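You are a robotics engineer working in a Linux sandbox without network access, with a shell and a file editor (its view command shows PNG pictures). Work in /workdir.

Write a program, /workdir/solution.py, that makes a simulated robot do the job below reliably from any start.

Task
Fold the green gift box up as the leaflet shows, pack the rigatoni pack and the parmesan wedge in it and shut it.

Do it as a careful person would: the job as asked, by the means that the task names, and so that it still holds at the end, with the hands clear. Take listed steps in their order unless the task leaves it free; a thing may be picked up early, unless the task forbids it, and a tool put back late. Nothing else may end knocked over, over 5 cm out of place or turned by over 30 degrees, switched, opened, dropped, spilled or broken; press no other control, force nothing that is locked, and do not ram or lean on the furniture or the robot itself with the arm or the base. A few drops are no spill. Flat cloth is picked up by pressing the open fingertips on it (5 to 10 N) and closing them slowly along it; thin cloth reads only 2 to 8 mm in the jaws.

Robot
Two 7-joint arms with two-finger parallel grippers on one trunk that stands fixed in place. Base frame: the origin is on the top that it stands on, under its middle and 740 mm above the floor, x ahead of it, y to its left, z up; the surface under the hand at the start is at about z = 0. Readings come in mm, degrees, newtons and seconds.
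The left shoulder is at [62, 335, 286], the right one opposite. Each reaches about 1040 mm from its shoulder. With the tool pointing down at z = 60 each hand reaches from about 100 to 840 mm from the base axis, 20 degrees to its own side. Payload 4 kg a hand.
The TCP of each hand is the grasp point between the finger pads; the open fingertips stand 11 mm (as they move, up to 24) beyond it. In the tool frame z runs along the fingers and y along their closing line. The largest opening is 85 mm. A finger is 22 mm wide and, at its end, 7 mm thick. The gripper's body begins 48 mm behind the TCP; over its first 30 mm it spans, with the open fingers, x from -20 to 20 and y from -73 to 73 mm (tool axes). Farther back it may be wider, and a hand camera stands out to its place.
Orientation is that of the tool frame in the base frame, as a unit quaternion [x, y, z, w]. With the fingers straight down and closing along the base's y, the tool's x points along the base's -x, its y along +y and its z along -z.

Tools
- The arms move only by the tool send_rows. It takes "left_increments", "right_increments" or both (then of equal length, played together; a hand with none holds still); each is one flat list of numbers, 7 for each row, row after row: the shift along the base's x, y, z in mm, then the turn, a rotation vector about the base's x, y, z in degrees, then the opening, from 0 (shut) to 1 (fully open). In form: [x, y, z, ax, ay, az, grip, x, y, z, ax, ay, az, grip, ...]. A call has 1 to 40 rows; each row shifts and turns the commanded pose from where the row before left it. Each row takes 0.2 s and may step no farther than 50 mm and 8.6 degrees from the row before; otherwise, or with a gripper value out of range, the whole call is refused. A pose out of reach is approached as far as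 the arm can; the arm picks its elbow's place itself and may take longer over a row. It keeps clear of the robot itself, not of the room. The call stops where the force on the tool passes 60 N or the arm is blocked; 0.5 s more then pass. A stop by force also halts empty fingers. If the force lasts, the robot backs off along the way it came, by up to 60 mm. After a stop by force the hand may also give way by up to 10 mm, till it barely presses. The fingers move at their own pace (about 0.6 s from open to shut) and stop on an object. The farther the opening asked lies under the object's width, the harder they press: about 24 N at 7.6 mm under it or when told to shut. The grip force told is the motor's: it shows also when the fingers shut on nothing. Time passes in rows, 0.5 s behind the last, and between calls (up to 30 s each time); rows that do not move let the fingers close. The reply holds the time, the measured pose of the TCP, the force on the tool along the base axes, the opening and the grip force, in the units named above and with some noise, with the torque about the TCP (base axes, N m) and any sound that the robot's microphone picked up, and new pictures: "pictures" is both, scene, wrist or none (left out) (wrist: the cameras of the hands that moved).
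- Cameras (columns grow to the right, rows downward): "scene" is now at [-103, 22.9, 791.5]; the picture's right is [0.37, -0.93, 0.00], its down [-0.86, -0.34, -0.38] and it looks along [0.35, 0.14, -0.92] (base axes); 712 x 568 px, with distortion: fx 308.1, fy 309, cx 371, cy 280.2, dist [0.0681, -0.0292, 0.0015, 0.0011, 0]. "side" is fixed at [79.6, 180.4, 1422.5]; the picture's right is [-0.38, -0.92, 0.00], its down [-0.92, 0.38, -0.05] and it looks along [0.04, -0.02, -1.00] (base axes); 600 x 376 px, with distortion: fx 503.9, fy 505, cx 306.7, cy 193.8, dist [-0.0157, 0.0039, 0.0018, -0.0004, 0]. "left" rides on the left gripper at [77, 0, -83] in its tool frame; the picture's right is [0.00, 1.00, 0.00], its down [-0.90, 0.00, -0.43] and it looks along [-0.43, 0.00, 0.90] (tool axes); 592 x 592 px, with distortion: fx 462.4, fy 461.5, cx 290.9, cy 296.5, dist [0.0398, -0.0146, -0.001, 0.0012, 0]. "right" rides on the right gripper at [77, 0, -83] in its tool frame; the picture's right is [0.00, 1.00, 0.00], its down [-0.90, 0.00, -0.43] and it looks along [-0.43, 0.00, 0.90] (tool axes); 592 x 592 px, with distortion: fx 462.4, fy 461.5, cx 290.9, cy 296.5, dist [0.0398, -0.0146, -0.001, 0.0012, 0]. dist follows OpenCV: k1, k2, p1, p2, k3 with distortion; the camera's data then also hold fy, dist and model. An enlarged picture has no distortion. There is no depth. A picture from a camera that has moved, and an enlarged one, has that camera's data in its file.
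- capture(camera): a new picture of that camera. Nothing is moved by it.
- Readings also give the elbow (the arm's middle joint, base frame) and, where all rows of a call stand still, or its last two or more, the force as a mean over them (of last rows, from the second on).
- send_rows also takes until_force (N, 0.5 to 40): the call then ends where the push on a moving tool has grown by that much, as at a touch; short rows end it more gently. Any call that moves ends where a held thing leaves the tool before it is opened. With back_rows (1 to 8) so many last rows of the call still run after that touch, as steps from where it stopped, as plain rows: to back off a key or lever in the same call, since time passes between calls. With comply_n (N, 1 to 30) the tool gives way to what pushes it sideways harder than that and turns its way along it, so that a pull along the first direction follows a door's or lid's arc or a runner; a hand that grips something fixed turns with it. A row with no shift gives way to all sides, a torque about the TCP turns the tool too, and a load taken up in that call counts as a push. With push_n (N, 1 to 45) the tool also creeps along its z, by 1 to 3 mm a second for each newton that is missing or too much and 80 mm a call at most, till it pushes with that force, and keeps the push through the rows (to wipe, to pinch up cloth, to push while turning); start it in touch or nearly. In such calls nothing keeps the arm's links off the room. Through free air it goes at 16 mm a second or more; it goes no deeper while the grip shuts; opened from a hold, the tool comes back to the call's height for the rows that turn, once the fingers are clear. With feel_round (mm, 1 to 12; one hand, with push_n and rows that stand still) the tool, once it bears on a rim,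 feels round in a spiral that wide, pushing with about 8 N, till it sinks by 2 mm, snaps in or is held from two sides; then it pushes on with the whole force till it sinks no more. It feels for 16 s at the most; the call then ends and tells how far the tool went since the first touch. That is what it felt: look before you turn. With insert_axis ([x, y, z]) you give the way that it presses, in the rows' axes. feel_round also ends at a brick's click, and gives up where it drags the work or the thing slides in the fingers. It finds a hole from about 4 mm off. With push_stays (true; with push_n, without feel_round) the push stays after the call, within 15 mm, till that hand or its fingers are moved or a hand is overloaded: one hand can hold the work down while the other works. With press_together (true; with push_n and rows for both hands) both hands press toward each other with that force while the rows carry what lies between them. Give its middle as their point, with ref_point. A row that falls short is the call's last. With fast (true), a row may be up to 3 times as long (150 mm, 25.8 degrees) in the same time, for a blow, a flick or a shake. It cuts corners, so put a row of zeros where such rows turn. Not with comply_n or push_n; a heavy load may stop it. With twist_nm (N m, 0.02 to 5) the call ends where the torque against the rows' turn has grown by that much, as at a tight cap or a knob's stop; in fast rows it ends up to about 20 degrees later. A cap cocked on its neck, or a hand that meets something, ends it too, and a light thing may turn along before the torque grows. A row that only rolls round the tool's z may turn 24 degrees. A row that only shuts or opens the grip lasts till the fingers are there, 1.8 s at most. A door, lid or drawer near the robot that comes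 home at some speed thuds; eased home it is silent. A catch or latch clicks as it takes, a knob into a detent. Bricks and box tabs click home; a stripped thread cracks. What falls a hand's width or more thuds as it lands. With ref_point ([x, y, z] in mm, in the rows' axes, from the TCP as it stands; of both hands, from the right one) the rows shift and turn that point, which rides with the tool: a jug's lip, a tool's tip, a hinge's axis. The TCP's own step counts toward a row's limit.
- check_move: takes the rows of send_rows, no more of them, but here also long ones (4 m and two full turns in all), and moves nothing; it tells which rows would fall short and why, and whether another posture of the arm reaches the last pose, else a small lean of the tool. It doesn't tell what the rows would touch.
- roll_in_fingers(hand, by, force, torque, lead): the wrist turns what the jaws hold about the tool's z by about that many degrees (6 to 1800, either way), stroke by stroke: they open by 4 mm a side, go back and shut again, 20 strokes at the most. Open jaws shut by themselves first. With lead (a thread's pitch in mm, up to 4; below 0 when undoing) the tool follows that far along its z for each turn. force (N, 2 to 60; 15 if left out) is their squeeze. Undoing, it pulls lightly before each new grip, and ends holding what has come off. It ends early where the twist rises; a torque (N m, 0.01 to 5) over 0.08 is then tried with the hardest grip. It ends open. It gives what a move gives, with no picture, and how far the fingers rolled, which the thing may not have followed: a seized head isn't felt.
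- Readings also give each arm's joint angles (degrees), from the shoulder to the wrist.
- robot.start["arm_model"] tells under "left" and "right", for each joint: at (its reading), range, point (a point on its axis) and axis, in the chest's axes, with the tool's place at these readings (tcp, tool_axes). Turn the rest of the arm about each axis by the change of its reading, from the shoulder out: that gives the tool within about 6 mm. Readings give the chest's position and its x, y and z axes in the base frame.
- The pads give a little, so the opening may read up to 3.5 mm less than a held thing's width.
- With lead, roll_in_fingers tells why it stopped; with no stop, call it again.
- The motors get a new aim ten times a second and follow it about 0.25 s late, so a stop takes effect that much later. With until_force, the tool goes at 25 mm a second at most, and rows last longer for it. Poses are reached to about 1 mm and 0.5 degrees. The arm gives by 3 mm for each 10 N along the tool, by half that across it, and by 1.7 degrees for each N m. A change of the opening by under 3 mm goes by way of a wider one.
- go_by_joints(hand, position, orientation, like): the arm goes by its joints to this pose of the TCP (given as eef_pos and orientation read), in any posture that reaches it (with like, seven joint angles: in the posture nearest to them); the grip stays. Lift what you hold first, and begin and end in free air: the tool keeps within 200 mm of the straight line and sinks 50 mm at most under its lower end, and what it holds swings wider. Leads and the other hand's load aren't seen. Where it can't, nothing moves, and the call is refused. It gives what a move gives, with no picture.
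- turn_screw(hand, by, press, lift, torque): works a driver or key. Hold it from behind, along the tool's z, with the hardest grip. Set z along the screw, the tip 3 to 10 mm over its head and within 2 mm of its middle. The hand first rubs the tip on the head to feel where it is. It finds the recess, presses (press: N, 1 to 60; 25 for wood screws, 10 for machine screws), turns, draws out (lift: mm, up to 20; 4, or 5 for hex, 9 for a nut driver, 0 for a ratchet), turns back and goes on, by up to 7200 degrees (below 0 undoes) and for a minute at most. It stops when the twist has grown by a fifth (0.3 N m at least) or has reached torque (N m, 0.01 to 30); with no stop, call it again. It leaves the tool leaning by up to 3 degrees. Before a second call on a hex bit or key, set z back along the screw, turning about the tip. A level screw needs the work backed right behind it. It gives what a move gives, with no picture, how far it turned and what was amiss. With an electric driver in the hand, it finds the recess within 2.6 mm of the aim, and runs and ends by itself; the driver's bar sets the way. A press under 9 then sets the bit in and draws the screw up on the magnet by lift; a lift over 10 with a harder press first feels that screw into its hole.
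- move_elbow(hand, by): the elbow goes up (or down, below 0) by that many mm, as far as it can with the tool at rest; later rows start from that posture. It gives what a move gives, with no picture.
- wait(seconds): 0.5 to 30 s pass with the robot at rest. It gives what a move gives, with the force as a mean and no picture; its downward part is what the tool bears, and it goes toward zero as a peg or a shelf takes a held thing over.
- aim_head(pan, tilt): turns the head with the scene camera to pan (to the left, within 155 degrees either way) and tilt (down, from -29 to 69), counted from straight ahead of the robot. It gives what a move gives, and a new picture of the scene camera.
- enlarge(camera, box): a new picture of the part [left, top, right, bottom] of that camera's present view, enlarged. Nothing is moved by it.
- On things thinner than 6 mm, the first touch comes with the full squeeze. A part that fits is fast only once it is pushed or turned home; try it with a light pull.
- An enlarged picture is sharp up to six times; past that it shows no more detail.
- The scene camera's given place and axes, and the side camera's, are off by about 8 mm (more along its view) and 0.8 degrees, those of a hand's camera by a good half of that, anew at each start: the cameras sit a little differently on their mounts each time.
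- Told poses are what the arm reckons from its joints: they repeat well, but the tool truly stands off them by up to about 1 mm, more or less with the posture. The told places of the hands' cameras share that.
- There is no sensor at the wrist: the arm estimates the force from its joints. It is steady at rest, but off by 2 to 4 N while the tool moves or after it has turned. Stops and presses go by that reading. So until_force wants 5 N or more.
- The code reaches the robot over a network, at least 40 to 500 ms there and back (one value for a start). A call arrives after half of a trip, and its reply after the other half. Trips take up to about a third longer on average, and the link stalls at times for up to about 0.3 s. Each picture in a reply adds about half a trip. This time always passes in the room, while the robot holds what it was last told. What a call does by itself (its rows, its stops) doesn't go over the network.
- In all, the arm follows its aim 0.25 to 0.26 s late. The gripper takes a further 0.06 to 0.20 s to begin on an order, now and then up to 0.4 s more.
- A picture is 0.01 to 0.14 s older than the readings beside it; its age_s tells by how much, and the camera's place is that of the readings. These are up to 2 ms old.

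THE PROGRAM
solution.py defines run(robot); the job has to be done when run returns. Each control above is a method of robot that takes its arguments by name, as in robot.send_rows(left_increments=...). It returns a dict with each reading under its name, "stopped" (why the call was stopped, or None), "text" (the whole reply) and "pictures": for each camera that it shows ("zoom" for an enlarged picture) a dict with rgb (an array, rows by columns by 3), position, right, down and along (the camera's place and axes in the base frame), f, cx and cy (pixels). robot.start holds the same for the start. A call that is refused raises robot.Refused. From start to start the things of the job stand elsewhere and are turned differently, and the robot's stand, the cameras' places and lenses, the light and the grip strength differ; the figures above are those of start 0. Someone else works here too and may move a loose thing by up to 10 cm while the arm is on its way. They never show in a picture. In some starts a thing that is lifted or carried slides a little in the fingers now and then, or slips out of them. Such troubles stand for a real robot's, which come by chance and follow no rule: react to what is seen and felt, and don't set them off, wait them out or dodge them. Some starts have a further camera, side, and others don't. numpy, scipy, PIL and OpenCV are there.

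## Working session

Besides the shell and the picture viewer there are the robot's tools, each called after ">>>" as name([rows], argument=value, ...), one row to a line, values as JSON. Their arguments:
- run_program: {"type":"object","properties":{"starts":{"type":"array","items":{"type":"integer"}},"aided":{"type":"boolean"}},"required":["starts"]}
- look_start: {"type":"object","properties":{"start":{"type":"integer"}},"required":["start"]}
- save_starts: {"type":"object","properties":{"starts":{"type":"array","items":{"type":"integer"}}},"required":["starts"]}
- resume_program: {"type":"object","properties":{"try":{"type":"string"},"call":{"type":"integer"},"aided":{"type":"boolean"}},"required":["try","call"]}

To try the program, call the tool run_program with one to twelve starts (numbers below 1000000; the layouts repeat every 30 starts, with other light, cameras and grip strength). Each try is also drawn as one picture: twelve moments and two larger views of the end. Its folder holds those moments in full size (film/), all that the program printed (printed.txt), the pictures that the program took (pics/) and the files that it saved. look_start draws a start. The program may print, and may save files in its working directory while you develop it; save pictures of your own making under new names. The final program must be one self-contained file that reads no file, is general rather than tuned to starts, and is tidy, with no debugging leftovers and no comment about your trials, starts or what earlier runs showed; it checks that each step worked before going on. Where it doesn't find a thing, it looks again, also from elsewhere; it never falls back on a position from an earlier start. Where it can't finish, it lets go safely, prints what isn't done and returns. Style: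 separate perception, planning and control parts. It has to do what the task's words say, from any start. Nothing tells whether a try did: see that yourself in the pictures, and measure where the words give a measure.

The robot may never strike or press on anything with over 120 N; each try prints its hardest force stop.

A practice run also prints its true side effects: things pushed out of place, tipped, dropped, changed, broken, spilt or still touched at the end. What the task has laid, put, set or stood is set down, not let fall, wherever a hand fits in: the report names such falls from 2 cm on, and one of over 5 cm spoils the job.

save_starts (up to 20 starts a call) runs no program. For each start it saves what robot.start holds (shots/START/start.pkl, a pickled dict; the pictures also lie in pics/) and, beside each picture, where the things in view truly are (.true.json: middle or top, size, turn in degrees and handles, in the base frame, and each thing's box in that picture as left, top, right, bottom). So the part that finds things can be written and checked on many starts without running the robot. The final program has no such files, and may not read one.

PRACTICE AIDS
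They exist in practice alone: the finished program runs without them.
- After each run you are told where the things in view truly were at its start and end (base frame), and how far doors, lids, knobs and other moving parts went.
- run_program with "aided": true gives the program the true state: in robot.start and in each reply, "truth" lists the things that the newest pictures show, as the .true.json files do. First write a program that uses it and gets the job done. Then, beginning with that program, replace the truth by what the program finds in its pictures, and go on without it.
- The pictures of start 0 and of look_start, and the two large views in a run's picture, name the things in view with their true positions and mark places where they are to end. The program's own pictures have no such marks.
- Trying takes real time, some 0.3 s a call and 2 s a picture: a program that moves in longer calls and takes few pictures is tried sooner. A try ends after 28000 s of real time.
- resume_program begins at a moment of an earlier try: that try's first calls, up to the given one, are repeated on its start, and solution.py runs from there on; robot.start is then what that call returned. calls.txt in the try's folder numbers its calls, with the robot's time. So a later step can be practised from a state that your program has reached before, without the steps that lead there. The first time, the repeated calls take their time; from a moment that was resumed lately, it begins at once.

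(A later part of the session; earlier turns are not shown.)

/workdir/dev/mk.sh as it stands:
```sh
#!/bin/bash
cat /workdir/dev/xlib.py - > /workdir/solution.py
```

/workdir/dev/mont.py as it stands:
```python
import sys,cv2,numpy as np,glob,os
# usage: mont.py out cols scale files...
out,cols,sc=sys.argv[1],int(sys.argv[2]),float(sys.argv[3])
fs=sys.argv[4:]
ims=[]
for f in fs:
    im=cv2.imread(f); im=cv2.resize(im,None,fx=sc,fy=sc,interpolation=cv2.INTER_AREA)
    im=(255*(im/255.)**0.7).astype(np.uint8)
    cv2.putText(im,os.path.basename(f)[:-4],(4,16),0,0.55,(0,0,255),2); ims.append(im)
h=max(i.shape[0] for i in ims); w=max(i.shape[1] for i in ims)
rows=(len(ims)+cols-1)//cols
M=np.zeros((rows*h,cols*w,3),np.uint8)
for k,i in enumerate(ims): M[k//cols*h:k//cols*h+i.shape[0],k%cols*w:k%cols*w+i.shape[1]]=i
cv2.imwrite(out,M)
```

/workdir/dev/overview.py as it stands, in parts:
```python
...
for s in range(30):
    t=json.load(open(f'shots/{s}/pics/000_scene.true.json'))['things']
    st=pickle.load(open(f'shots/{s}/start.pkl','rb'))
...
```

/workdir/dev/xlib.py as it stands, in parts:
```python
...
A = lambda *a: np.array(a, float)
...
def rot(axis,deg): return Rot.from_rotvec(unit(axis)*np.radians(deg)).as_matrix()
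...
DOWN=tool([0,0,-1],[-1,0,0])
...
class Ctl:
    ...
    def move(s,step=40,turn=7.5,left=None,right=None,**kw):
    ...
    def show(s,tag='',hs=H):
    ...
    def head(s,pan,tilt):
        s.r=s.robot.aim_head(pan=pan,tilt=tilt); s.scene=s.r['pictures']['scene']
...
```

```bash
cd /workdir
cat > dev/geo.py <<'E'
import json,glob,numpy as np,collections
D=collections.defaultdict(list)
for s in range(30):
    T={}
    for f in glob.glob(f'shots/{s}/pics/*.true.json'):
        for t in json.load(open(f))['things']: T[t['name']]=t
    b=T['green gift box']; c=np.array(b['centre'][:2])
    far=[T[n] for n in ('green gift box tuck flap','green gift box lid') if n in T][0]
    d=np.array(far['centre'][:2])-c; u=d/np.linalg.norm(d); v=np.array([-u[1],u[0]])
    for n,t in T.items():
        for k in ('pivot','centre'):
            if 'pivot' in t: 
                p=np.array(t[k][:2])-c; D[n[15:],k].append([p@u,p@v])
for k in sorted(D): print(k,len(D[k]),np.round(np.mean(D[k],0),2))
E
python3 dev/geo.py
cat > dev/cam.py <<'E'
import json,cv2,numpy as np
def load(path):
    d=json.load(open(path+'.json')); d={k:(np.array(v) if isinstance(v,list) else v) for k,v in d.items()}
    d['rgb']=cv2.imread(path+'.png')[:,:,::-1].copy(); return d
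def project(p,P):
    d=np.asarray(P,float)-p['position']; z=d@p['along']; x=d@p['right']/z; y=d@p['down']/z
    if 'dist' in p:
        k1,k2,p1,p2,k3=p['dist']; r2=x*x+y*y; g=1+k1*r2+k2*r2*r2+k3*r2**3
        x,y=x*g+2*p1*x*y+p2*(r2+2*x*x),y*g+p1*(r2+2*y*y)+2*p2*x*y
    return np.stack([p['cx']+p['f']*x,p['cy']+p.get('fy',p['f'])*y],-1)
def ortho(p,x0,x1,y0,y1,z,res):
    X,Y=np.meshgrid(np.arange(x1,x0,-res),np.arange(y1,y0,-res),indexing='ij')
    uv=project(p,np.stack([X,Y,np.full_like(X,z,dtype=float)],-1).astype(float)).astype(np.float32)
    return cv2.remap(p['rgb'],uv[...,0],uv[...,1],cv2.INTER_CUBIC)
E
cat > dev/t1.py <<'E'
import sys; sys.path.insert(0,'dev')
from cam import *
p=load('runs/003_start4/pics/009_zoom'); print({k:v for k,v in p.items() if k!='rgb'})
E
python3 dev/t1.py
dev/mk.sh <<'E'
def run(robot):
    c=Ctl(robot)
    c.move(left=([350,150,300],DOWN,1),right=([350,-400,300],DOWN,1))
    R=rot([0,1,0],25.5)@DOWN
    for P in ([136,-31,420],[330,-31,330],[136,100,230],[280,60,200],[130,-150,230]):
        c.move(left=(np.array(P)-R@A(77,0,-83),R),pictures='wrist'); c.show('a',['left'])
    R=rot([0,0,1],-90)@rot([0,1,0],-35)@DOWN
    c.move(right=([400,-500,300],DOWN,1),left=([350,100,300],DOWN,1))
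    c.move(right=([400,-500,300],rot([0,0,1],90)@DOWN,1))
    c.move(right=([350,-330,200],rot([1,0,0],35)@rot([0,0,1],90)@DOWN,1),pictures='wrist'); c.show('b',['right'])
    c.move(right=([230,-170,150],rot([0,0,1],30)@rot([1,0,0],25)@rot([0,0,1],90)@DOWN,1),pictures='wrist'); c.show('b',['right'])
E
```

```text
('back wall', 'centre') 25 [ 8.557e+01 -4.000e-02]
('back wall', 'pivot') 25 [ 5.396e+01 -5.000e-02]
('front wall', 'centre') 1 [-8.609e+01 -7.000e-02]
('front wall', 'pivot') 1 [-54.71  -0.09]
('left back ear', 'centre') 22 [ 84.03 108.69]
('left back ear', 'pivot') 22 [86.22 84.92]
('left inner wall', 'centre') 9 [6.0000e-02 1.8914e+02]
('left inner wall', 'pivot') 9 [1.0000e-01 1.5806e+02]
('left lid wing', 'centre') 28 [169.62 100.14]
('left lid wing', 'pivot') 28 [167.64  77.12]
('left outer wall', 'centre') 12 [-1.0000e-02  1.2022e+02]
('left outer wall', 'pivot') 12 [2.000e-02 8.824e+01]
('left wall top', 'centre') 12 [3.0000e-02 1.5497e+02]
('left wall top', 'pivot') 12 [1.1000e-01 1.5137e+02]
('lid', 'centre') 29 [1.6944e+02 4.0000e-02]
('lid', 'pivot') 29 [ 1.1695e+02 -4.0000e-02]
('right back ear', 'centre') 26 [  84.02 -108.8 ]
('right back ear', 'pivot') 26 [ 86.2  -84.89]
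('right front ear', 'centre') 4 [ -84.22 -109.15]
('right front ear', 'pivot') 4 [-86.46 -84.87]
('right inner wall', 'centre') 12 [  -0.26 -189.17]
('right inner wall', 'pivot') 12 [-1.2000e-01 -1.5818e+02]
('right lid wing', 'centre') 29 [ 169.5  -100.14]
('right lid wing', 'pivot') 29 [167.7  -76.93]
('right outer wall', 'centre') 15 [  -0.15 -119.99]
('right outer wall', 'pivot') 15 [ -0.18 -88.18]
('right wall top', 'centre') 12 [-1.5000e-01 -1.5486e+02]
('right wall top', 'pivot') 12 [-1.5000e-01 -1.5119e+02]
('tuck flap', 'centre') 30 [249.45  -0.  ]
('tuck flap', 'pivot') 30 [ 2.2157e+02 -6.0000e-02]
{'position': array([-90.9,   3.6, 797.9]), 'right': array([ 0.0521, -0.9986,  0.    ]), 'down': array([-0.8817, -0.046 , -0.4695]), 'along': array([ 0.4689,  0.0244, -0.8829]), 'f': 1007.5, 'cx': 298.7, 'cy': 122.3, 'age_s': 0.027}
```

>>> run_program(starts=[4])

```text
start 4: the program ran to its end; ended at 20 s after 10 calls; force stops 0; side effects: none; picture: runs/009_start4/film.png
truly, at the start (base frame, mm): green gift box middle [136.0, -31.0, 2.0], turned -90.0 degrees; rigatoni pack middle [317.0, 268.0, 10.0], turned -164.0 degrees; green gift box inside top [140.0, -31.0, 3.0], turned -90.0 degrees; parmesan wedge middle [370.0, -218.0, 9.0], turned 100.0 degrees; leaflet middle [521.0, 35.0, 133.0], turned -88.0 degrees; green gift box left lid wing middle [306.0, 70.0, 2.0], turned to 0.0 degrees (shut 90.0, open 0.0); green gift box tuck flap middle [386.0, -30.0, 2.0], turned to -0.0 degrees (shut 90.0, open 0.0); green gift box left back ear middle [220.0, 78.0, 2.0], turned to 0.0 degrees (shut 90.0, open 0.0); green gift box right lid wing middle [306.0, -131.0, 2.0], turned to 0.0 degrees (shut 90.0, open 0.0); green gift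 box lid middle [306.0, -30.0, 2.0], turned to -0.0 degrees (shut 90.0, open 0.0); green gift box back wall middle [222.0, -31.0, 2.0], turned to -0.0 degrees (shut 90.0, open 0.0); green gift box left inner wall middle [136.0, 158.0, 2.0], turned to 0.0 degrees (shut 90.0, open 0.0); green gift box left wall top middle [136.0, 124.0, 2.0], turned to 0.0 degrees (shut 90.0, open 0.0); green gift box right back ear middle [221.0, -139.0, 2.0], turned to 0.0 degrees (shut 90.0, open 0.0); green gift box left outer wall middle [136.0, 89.0, 2.0], turned to -0.0 degrees (shut 90.0, open 0.0)
truly, at the end (base frame, mm): green gift box middle [136.0, -31.0, 2.0], turned -90.0 degrees; rigatoni pack middle [317.0, 268.0, 10.0], turned -164.0 degrees; green gift box inside top [140.0, -31.0, 3.0], turned -90.0 degrees; parmesan wedge middle [370.0, -218.0, 9.0], turned 100.0 degrees; green gift box right back ear middle [221.0, -139.0, 2.0], turned to 0.0 degrees (shut 90.0, open 0.0); green gift box right lid wing middle [306.0, -131.0, 2.0], turned to 0.0 degrees (shut 90.0, open 0.0); green gift box right wall top middle [137.0, -186.0, 2.0], turned to 0.0 degrees (shut 90.0, open 0.0); green gift box right outer wall middle [137.0, -151.0, 2.0], turned to -0.0 degrees (shut 90.0, open 0.0); green gift box right inner wall middle [137.0, -220.0, 2.0], turned to 0.0 degrees (shut 90.0, open 0.0); green gift box back wall middle [222.0, -31.0, 2.0], turned to -0.0 degrees (shut 90.0, open 0.0); green gift box lid middle [306.0, -30.0, 2.0], turned to -0.0 degrees (shut 90.0, open 0.0); green gift box right front ear middle [53.0, -140.0, 2.0], turned to -0.0 degrees (shut 90.0, open 0.0); green gift box tuck flap middle [386.0, -30.0, 2.0], turned to -0.0 degrees (shut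 90.0, open 0.0); green gift box front wall middle [51.0, -31.0, 2.0], turned to 0.0 degrees (shut 90.0, open 0.0); leaflet middle [521.0, 35.0, 133.0], turned -88.0 degrees; green gift box left back ear middle [220.0, 78.0, 2.0], turned to 0.0 degrees (shut 90.0, open 0.0)
truly, parts that move: green gift box left lid wing turns from 90 (shut) to 0 (open) degrees: 0 at the start, 0 to 0 on the way, 0 at the end; green gift box tuck flap turns from 90 (shut) to 0 (open) degrees: -0 at the start, -0 to -0 on the way, -0 at the end; green gift box left back ear turns from 90 (shut) to 0 (open) degrees: 0 at the start, 0 to 0 on the way, 0 at the end; green gift box right lid wing turns from 90 (shut) to 0 (open) degrees: 0 at the start, 0 to 0 on the way, 0 at the end; green gift box lid turns from 90 (shut) to 0 (open) degrees: -0 at the start, -0 to -0 on the way, -0 at the end; green gift box back wall turns from 90 (shut) to 0 (open) degrees: -0 at the start, -0 to -0 on the way, -0 at the end; green gift box left inner wall turns from 90 (shut) to 0 (open) degrees: 0 at the start, 0 to 0 on the way, 0 at the end; green gift box left wall top turns from 90 (shut) to 0 (open) degrees: 0 at the start, 0 to 0 on the way, 0 at the end
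a t=3.9 | l p=[168.6 -31.7 312.2] err=[-1.2 -0.7  0.3] 0.3d F=[ 1.7 -0.9 -0.1] w=85.1 q=[ 24  26 -48  87  -5  84 110]
a t=5.8 | l p=[364.  -31.3 220.9] err=[ 0.2 -0.3 -1. ] 0.2d F=[-1.8  1.2  0. ] w=85.1 q=[ 20  47 -41  68   8  89 124]
a t=8.0 | l p=[169.4 100.2 122.1] err=[-0.4  0.2  0.2] 0.0d F=[ 0.8 -0.9 -0.8] w=85.1 q=[ 10  32 -46 124   3  48 124]
a t=9.4 | l p=[314.1  59.8  90.5] err=[ 0.3 -0.2 -1.4] 0.4d F=[-1.1  0.9  0.1] w=85.1 q=[ 11  47 -38  99  10  62 130]
a t=11.5 | l p=[ 163.9 -150.4  121.3] err=[ 0.1 -0.4 -0.6] 0.2d F=[-1.  0.  0.] w=85.1 q=[ 43  50 -39  83   5  63 105]
b t=17.6 | r p=[ 349.8 -329.   199.9] err=[-0.2  1.  -0.1] 52.4d F=[-1.  -2.3  1.1] w=85.1 q=[ -70   88 -123  119   51   88  159]
b t=19.6 | r p=[ 229.5 -169.   148.9] err=[-0.5  1.  -1.1] 52.2d F=[ 0.2 -2.6  1.6] w=85.1 q=[ -37   75 -114  137   56   71  144]
```

```bash
cd /workdir; ls runs/009_start4/pics/*.png; cat > dev/t1.py <<'E'
import sys; sys.path.insert(0,'dev')
from cam import *
import glob
fs=sorted(glob.glob('runs/009_start4/pics/00[1-9]_left.png'))
out=[]
for f,(u0,u1,v0,v1) in ((fs[2],(-125,130,-10,240)),(fs[3],(40,295,-40,210))):
    p=load(f[:-4]); res=0.25
    im=ortho(p,136.3+u0,136.3+u1,-30.8+v0,-30.8+v1,3,res)[:,:,::-1]
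    im=(255*(im/255.)**0.6).astype(np.uint8).copy()
    for u in range(-120,300,20):
        if u0<=u<=u1: y=int((u1-u)/res); cv2.line(im,(0,y),(1000,y),(255,200,200),1); cv2.putText(im,str(u),(0,y-2),0,0.5,(0,0,255),1)
    for v in range(-40,240,20):
        if v0<=v<=v1: x=int((v1-v)/res); cv2.line(im,(x,0),(x,1020),(255,200,200),1); cv2.putText(im,str(v),(x+2,14),0,0.5,(0,0,255),1)
    out.append(im)
cv2.imwrite('dev/m.png',np.hstack(out))
E
python3 dev/t1.py
```

```text
runs/009_start4/pics/000_left.png
runs/009_start4/pics/000_right.png
runs/009_start4/pics/000_scene.png
runs/009_start4/pics/000_side.png
runs/009_start4/pics/002_left.png
runs/009_start4/pics/003_left.png
runs/009_start4/pics/005_left.png
runs/009_start4/pics/006_left.png
runs/009_start4/pics/007_left.png
runs/009_start4/pics/011_right.png
runs/009_start4/pics/013_right.png
```

View /workdir/dev/m.png

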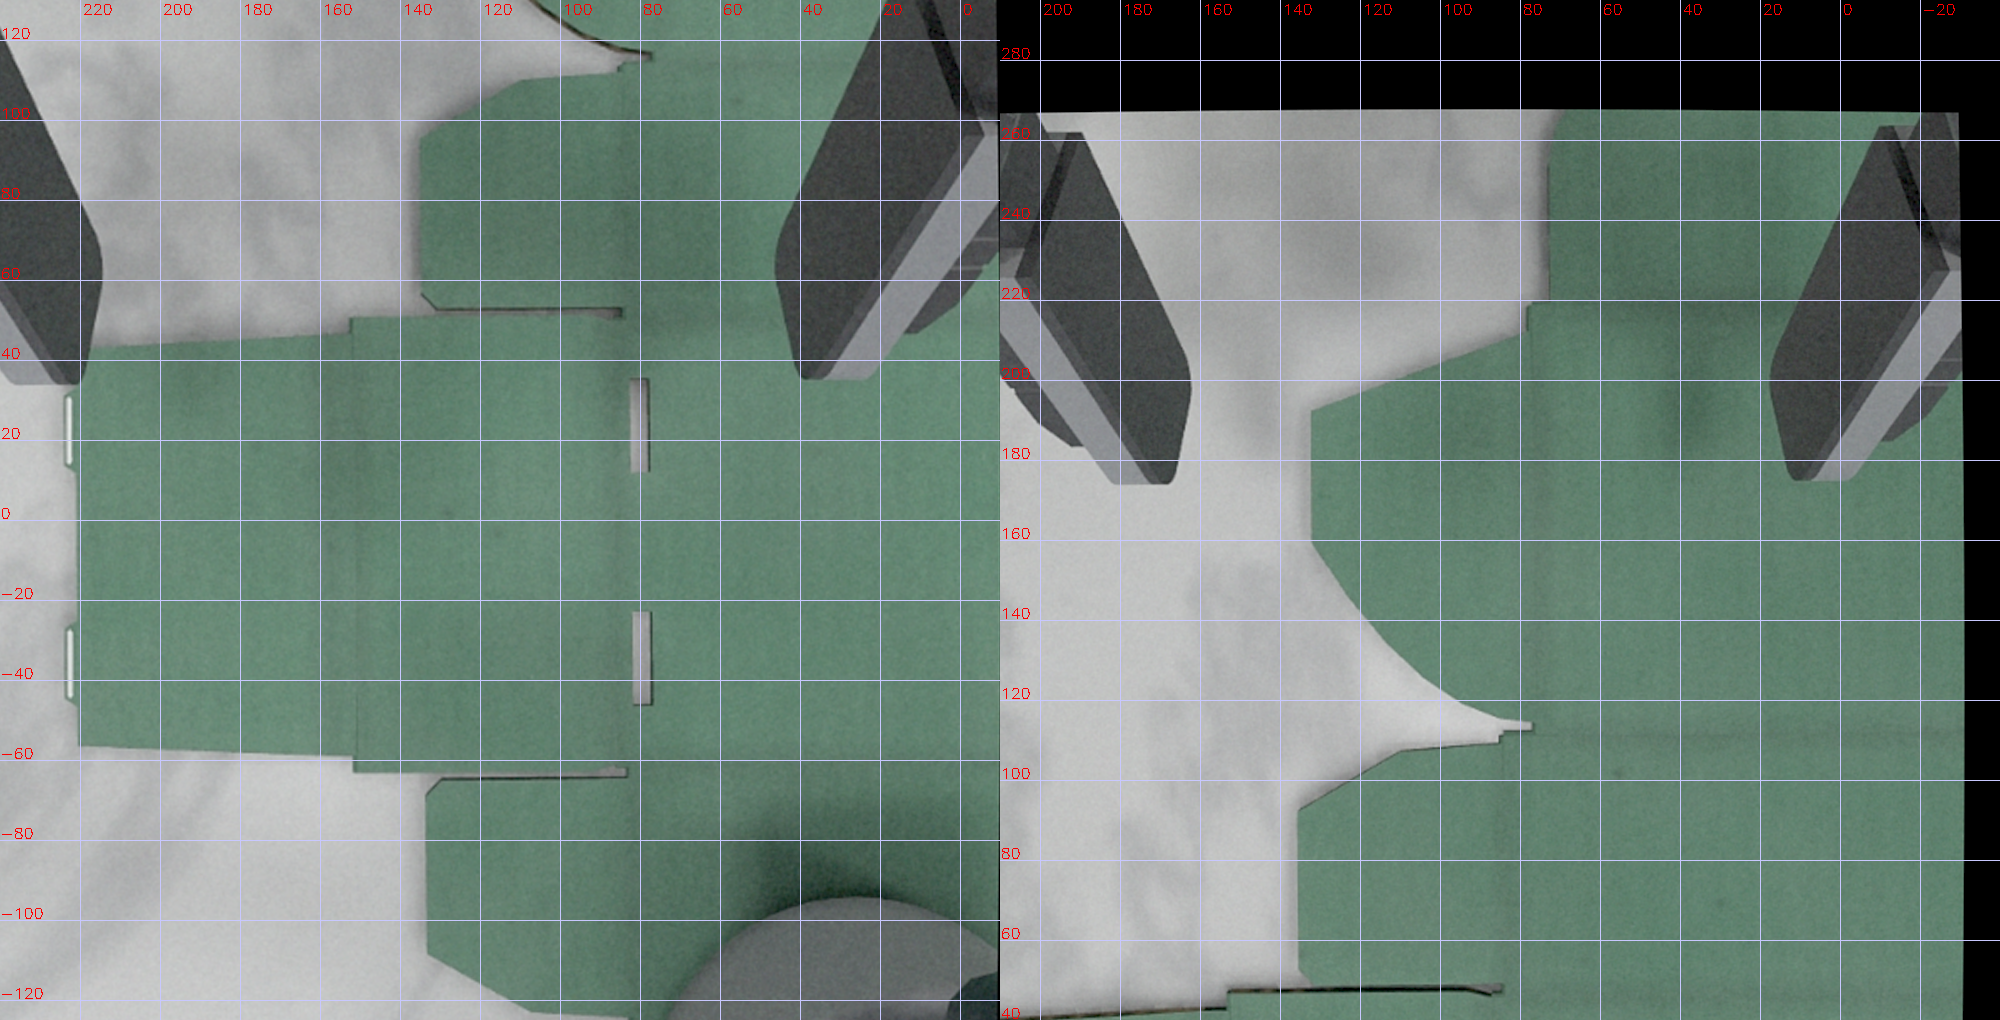

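```bash
cd /workdir; cat > dev/t2.py <<'E'
import sys; sys.path.insert(0,'dev')
from cam import *
out=[]
for s in range(30):
    p=load(f'shots/{s}/pics/000_scene')
    im=ortho(p,-150,700,-850,850,0,4.0)[:,:,::-1]
    im=(255*(im/255.)**0.7).astype(np.uint8).copy()
    for x in (0,275,400): y=int((700-x)/4); cv2.line(im,(0,y),(500,y),(255,100,100),1)
    for v in (-400,0,400): x=int((850-v)/4); cv2.line(im,(x,0),(x,500),(255,100,100),1)
    cv2.putText(im,str(s),(2,20),0,0.7,(0,0,255),2)
    out.append(im)
cv2.imwrite('dev/m.png',np.vstack([np.hstack(out[k:k+5]) for k in range(0,30,5)]))
E
python3 dev/t2.py; d=runs/009_start4/pics; python3 dev/mont.py dev/m2.png 3 0.8 $d/011_right.png $d/013_right.png shots/1/pics/000_side.png
```

```text
(no output)
```

View /workdir/dev/m.png

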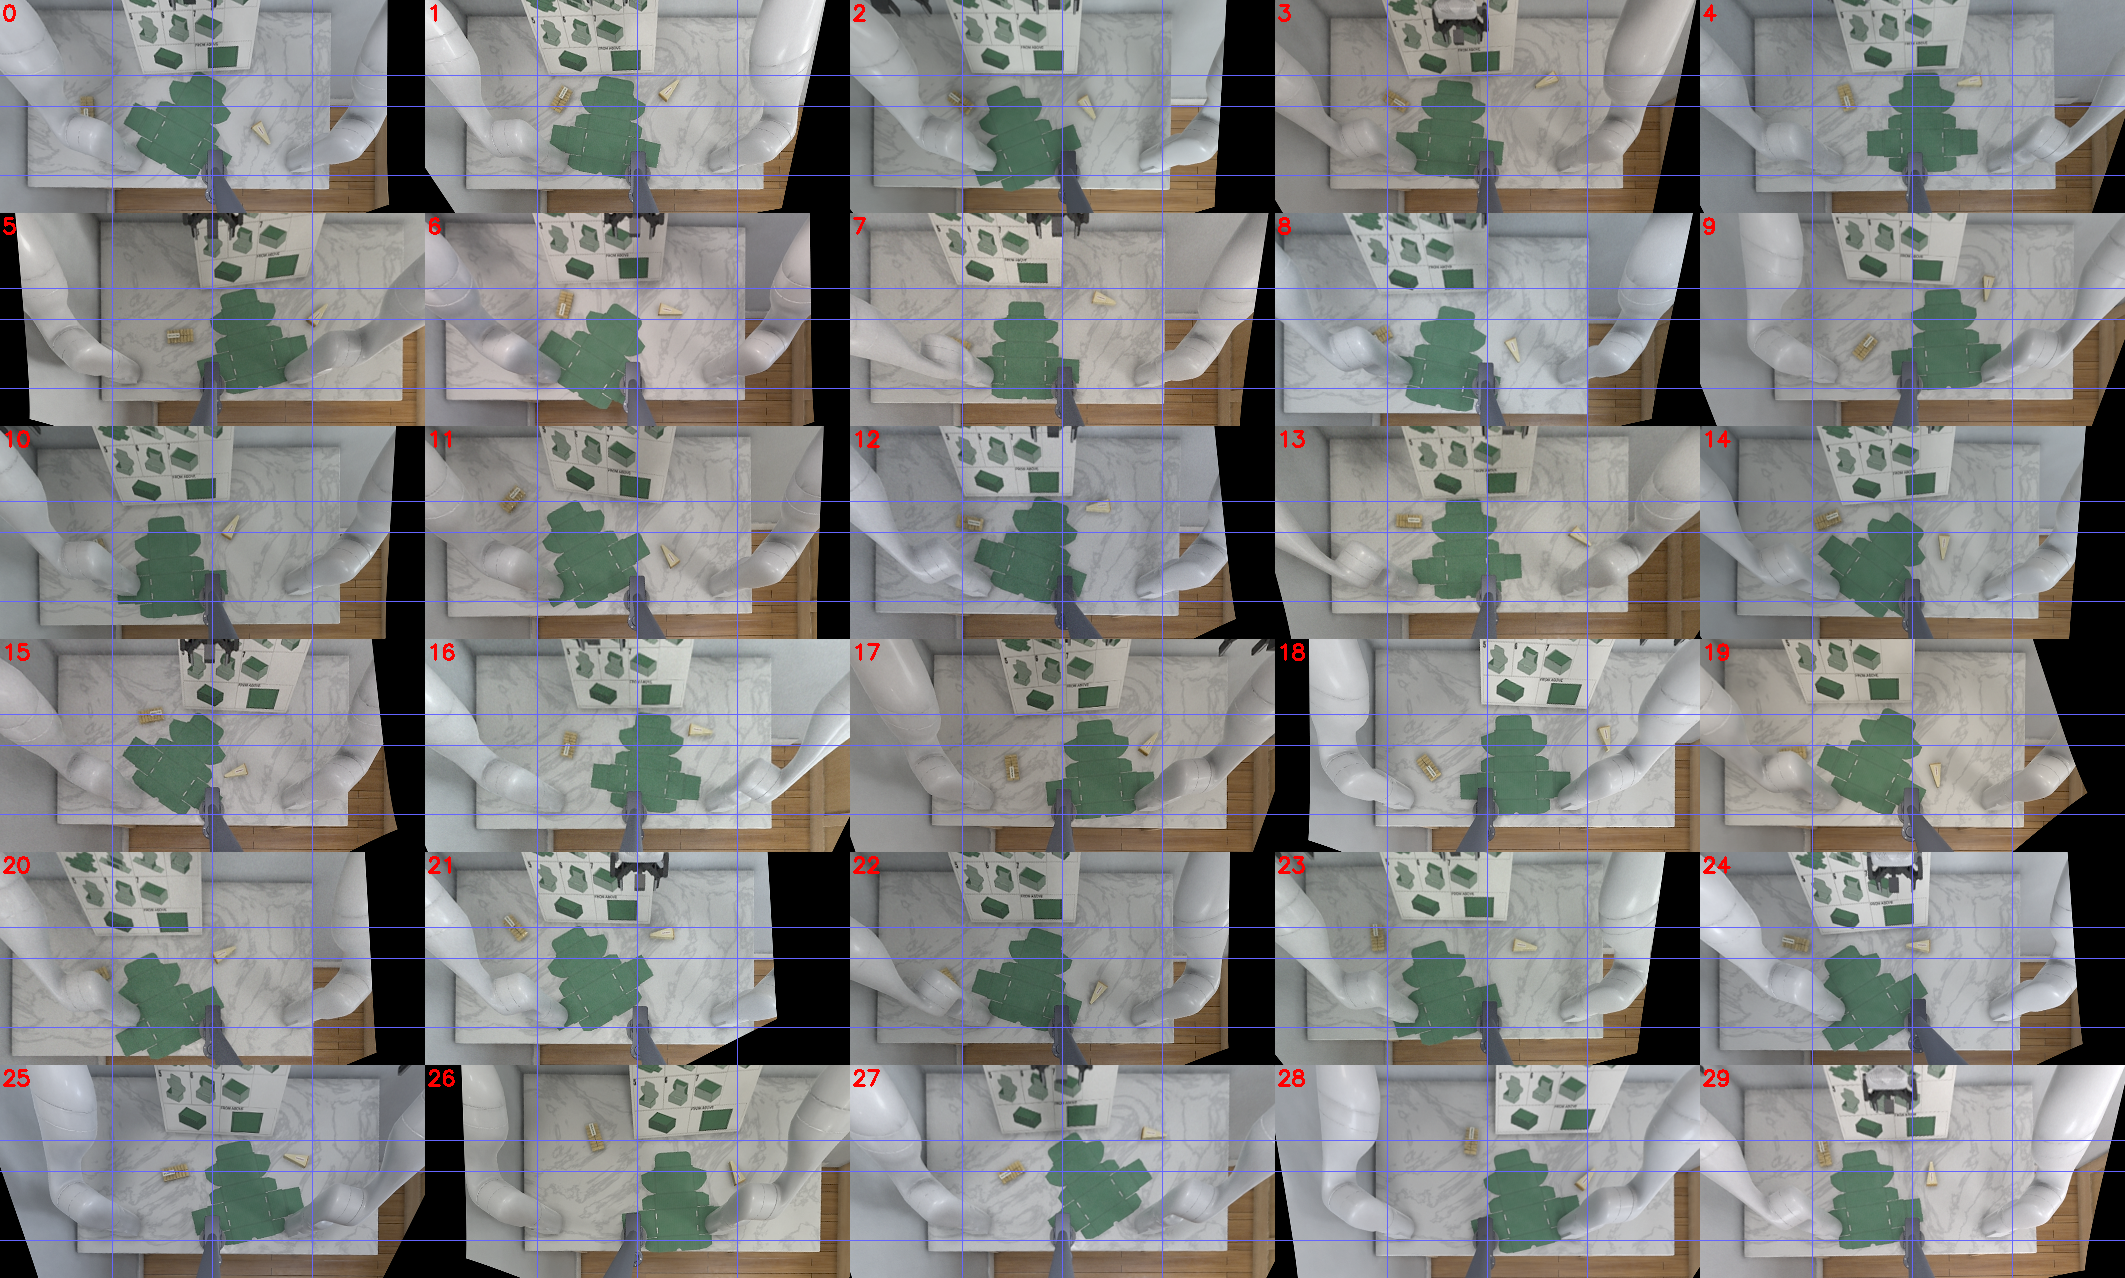

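View /workdir/dev/m2.png

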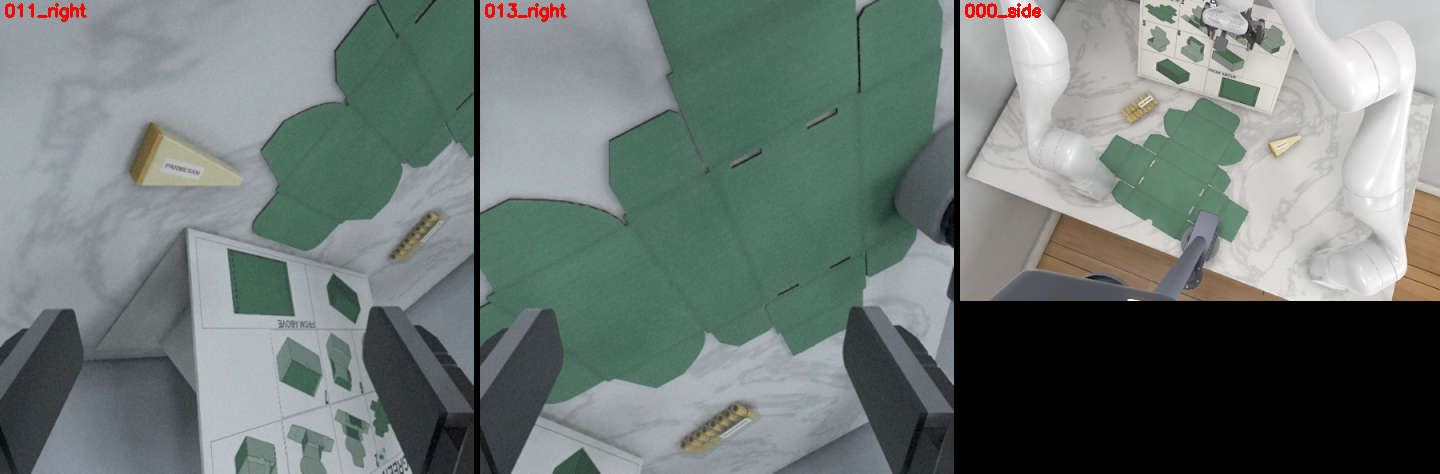

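```bash
cd /workdir
mkdir -p src; cat > src/control.py <<'E'
# ---------------------------------------------------------------------------------------------
# Control: hand poses, rows, touch
# ---------------------------------------------------------------------------------------------
# A hand pose is the vector [x, y, z, lean_x, lean_y, facing, gap]: the middle between the ends of
# the fingers, the degrees by which the wrist leans toward +x and +y, the heading of the hand's
# camera (counted on without wrapping, so that the wrist never turns through its stop) and the
# opening in mm.
LEFT, RIGHT = 1, -1
HAND = {LEFT: "left", RIGHT: "right"}
FULL_GAP = 85.0
HALF_PAD = 11.0
HOME_JOINTS = {LEFT: [28.0, -5.0, 0.0, 122.0, 0.0, 63.0, -118.0],
               RIGHT: [28.0, -5.0, 0.0, 122.0, 0.0, 63.0, -118.0]}


class Trouble(Exception):
    """A step that did not work out."""


def finger_reach(gap):
    """How far the ends of the fingers stand beyond the TCP."""
    return np.sqrt(57.15 ** 2 - (gap / 2 - 5.3) ** 2) - 33.2


def tool_axes(pose):
    lean = Rotation.from_rotvec([-pose[4], pose[3], 0.0], degrees=True)
    return (lean * Rotation.from_euler("z", pose[5], degrees=True)).as_matrix() @ np.diag([1.0, -1.0, -1.0])


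def tcp_of(pose):
    return pose[:3] - tool_axes(pose)[:, 2] * finger_reach(pose[6])


def hand_pose(x, y, z, lean_x=0.0, lean_y=0.0, facing=0.0, gap=0.0):
    return np.array([x, y, z, lean_x, lean_y, facing, gap], float)


def shifted(pose, x=0.0, y=0.0, z=0.0):
    return pose + hand_pose(x, y, z)


def at_height(pose, z):
    return shifted(pose, z=z - pose[2])


def with_gap(pose, gap):
    return np.append(pose[:6], gap)


def home_pose(side):
    return hand_pose(290.0, side * 215.0, 215.0, facing=side * 90.0, gap=FULL_GAP)


class Hands:
    """Moves both hands along lists of poses and keeps track of what they were last told."""

    def __init__(self, robot):
        self.robot = robot
        self.reply = robot.start
        self.aim = {side: self.measured(side, side * 90.0) for side in HAND}

    def read(self, side, name):
        return np.array(self.reply[f"{HAND[side]}_{name}"], float)

    def force(self, side):
        return self.read(side, "contact_force")

    def measured(self, side, facing_near=None):
        axes = Rotation.from_quat(self.read(side, "orientation")).as_matrix()
        gap = float(np.clip(self.read(side, "grip_width"), 0.0, FULL_GAP))
        back = -axes[:, 2]
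        lean = back[:2] / max(np.hypot(*back[:2]), 1e-9) * np.degrees(np.arccos(np.clip(back[2], -1, 1)))
        camera = Rotation.from_rotvec([lean[1], -lean[0], 0.0], degrees=True).apply(axes[:, 0])
        near = self.aim[side][5] if facing_near is None else facing_near
        facing = near + wrapped(np.degrees(np.arctan2(camera[1], camera[0])) - near)
        return hand_pose(*(self.read(side, "eef_pos") + axes[:, 2] * finger_reach(gap)), *lean, facing, gap)

    def move(self, paths, step=45.0, turn=8.0, **options):
        """Plays the paths {side: pose or list of poses} together, pose by pose."""
        paths = {side: np.atleast_2d(path) for side, path in paths.items()}
        poses = {side: [self.aim[side]] for side in paths}
        for i in range(max(len(path) for path in paths.values())):
            legs = {side: (poses[side][-1], path[min(i, len(path) - 1)]) for side, path in paths.items()}
            count = max(self._rows_needed(a, b, step, turn) for a, b in legs.values())
            for side, (a, b) in legs.items():
                poses[side] += [a + (b - a) * k / count for k in range(1, count + 1)]
        total = len(next(iter(poses.values()))) - 1
        for first in range(0, total, 40):
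            parts = {side: line[first:first + 41] for side, line in poses.items()}
            rows = {f"{HAND[side]}_increments": self._rows(part) for side, part in parts.items()}
            self.reply = self.robot.send_rows(**rows, **options)
            for side, part in parts.items():
                self.aim[side] = part[-1]
            notes = [line for line in self.reply["text"].splitlines() if "out of reach" in line]
            if self.reply["stopped"] or notes:
                for side in parts:
                    self.aim[side] = with_gap(self.measured(side), self.aim[side][6])
                raise Trouble(self.reply["stopped"] or notes[0])

    @staticmethod
    def _rows_needed(a, b, step, turn):
        angle = np.hypot(*(b - a)[3:5]) + abs(b[5] - a[5])
        way = np.linalg.norm((b - a)[:3]) + 0.42 * np.hypot(*(b - a)[3:5]) + 0.2 * abs(b[6] - a[6])
        return max(1, int(np.ceil(way / step - 1e-6)), int(np.ceil(angle / turn - 1e-6)))

    @staticmethod
    def _rows(poses):
        rows = []
        for a, b in zip(poses, poses[1:]):
            turn = Rotation.from_matrix(tool_axes(b) @ tool_axes(a).T).as_rotvec(degrees=True)
            rows += [*(tcp_of(b) - tcp_of(a)), *turn, np.clip(b[6] / FULL_GAP, 0.0, 1.0)]
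        return [round(float(value), 4) for value in rows]

    def wait(self, seconds):
        self.reply = self.robot.wait(seconds=float(seconds))

    def take_home_posture(self, side):
        """Goes to the home pose by the joints, with the elbow up and the wrist unwound."""
        pose = with_gap(home_pose(side), self.aim[side][6])
        self.reply = self.robot.go_by_joints(
            hand=HAND[side], position=tcp_of(pose).tolist(),
            orientation=Rotation.from_matrix(tool_axes(pose)).as_quat().tolist(), like=HOME_JOINTS[side])
        self.aim[side] = pose
E
cat > src/head.py <<'E'
"""Folds the green gift box as its leaflet shows, packs the rigatoni and the parmesan and shuts it."""
import cv2
import numpy as np
from scipy.spatial.transform import Rotation


def wrapped(degrees):
    return (degrees + 180.0) % 360.0 - 180.0


def sind(degrees):
    return np.sin(np.radians(degrees))


def cosd(degrees):
    return np.cos(np.radians(degrees))
E
cat > dev/kin.py <<'E'
import pickle,numpy as np
from scipy.spatial.transform import Rotation as Rot
S=pickle.load(open('/workdir/shots/4/start.pkl','rb'))
AM=S['arm_model']; CH=np.array(S['chest position'])
def rod(a,t):
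    K=np.array([[0,-a[2],a[1]],[a[2],0,-a[0]],[-a[1],a[0],0]]); return np.eye(3)+np.sin(t)*K+(1-np.cos(t))*K@K
def fk(h,q):
    m=AM[h]; R=np.eye(3); t=np.zeros(3); P=[];Ax=[]
    for a,p,at,x in zip(m['axis'],m['point'],m['at'],q):
        a=np.array(a)/np.linalg.norm(a); p=np.array(p)+CH
        P.append(R@p+t); Ax.append(R@a)
        r=rod(a,np.radians(x-at)); t=t+R@(p-r@p); R=R@r
    return R@(np.array(m['tcp'])+CH)+t, R@np.array(m['tool_axes']).T, np.array(P), np.array(Ax)
def ik(h,q,p,R,n=30,up=0.0):
    q=np.array(q,float); lo,hi=np.array(AM[h]['range']).T
    for i in range(n):
        tp,tR,P,Ax=fk(h,q)
        e=np.r_[(p-tp)/300,Rot.from_matrix(R@tR.T).as_rotvec()]
        if np.linalg.norm(e)<1e-4 and (not up or i>n-3): break
        J=np.vstack([np.cross(Ax,tp-P).T/300,Ax.T])
        w=np.ones(7)
        for _ in range(3):
            Jp=(w[:,None]*J.T)@np.linalg.inv(J@(w[:,None]*J.T)+1e-5*np.eye(6))
            dq=Jp@e
            if up: z=np.zeros(7); z[2]=-np.radians(q[2])*up; dq+=(np.eye(7)-Jp@J)@z
            dq*=min(1,0.3/max(np.abs(dq).max(),1e-9))
            qn=q+np.degrees(dq); bad=((qn<lo)|(qn>hi))&(w>0.5)
            if not bad.any(): break
            w[bad]=1e-6
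        q=np.clip(qn,lo,hi)
    tp,tR,P,Ax=fk(h,q)
    return q,np.linalg.norm(p-tp),np.degrees(np.linalg.norm(Rot.from_matrix(R@tR.T).as_rotvec())),P
E
cat > dev/t3.py <<'E'
import sys; sys.path.insert(0,'dev')
from kin import *
exec(open('src/head.py').read()); exec(open('src/control.py').read())
for s in HAND:
    w=home_pose(s)
    for q7 in (-120,0,120):
        q,e,a,P=ik(HAND[s],[28,-5,0,122,0,63,q7],tcp_of(w),tool_axes(w),80,up=0.3); print(s,q.round(),round(e,2),round(a,2),P[3].round())
E
python3 dev/t3.py
```

```text
1 [  26.   -1.    0.  124.    0.   57. -116.] 0.0 0.0 [ 57. 337. 707.]
1 [  26.   -1.   -0.  124.    0.   57. -116.] 0.0 0.0 [ 57. 337. 707.]
1 [163. -76.  43. 125.  48. 117. 145.] 0.0 0.0 [452. 442. 390.]
-1 [  26.   -1.    0.  124.   -0.   57. -116.] 0.0 0.0 [  57. -337.  707.]
-1 [  26.   -1.   -0.  124.   -0.   57. -116.] 0.0 0.0 [  57. -337.  707.]
-1 [163. -76.  43. 125.  48. 117. 145.] 0.0 0.0 [ 452. -442.  390.]
```

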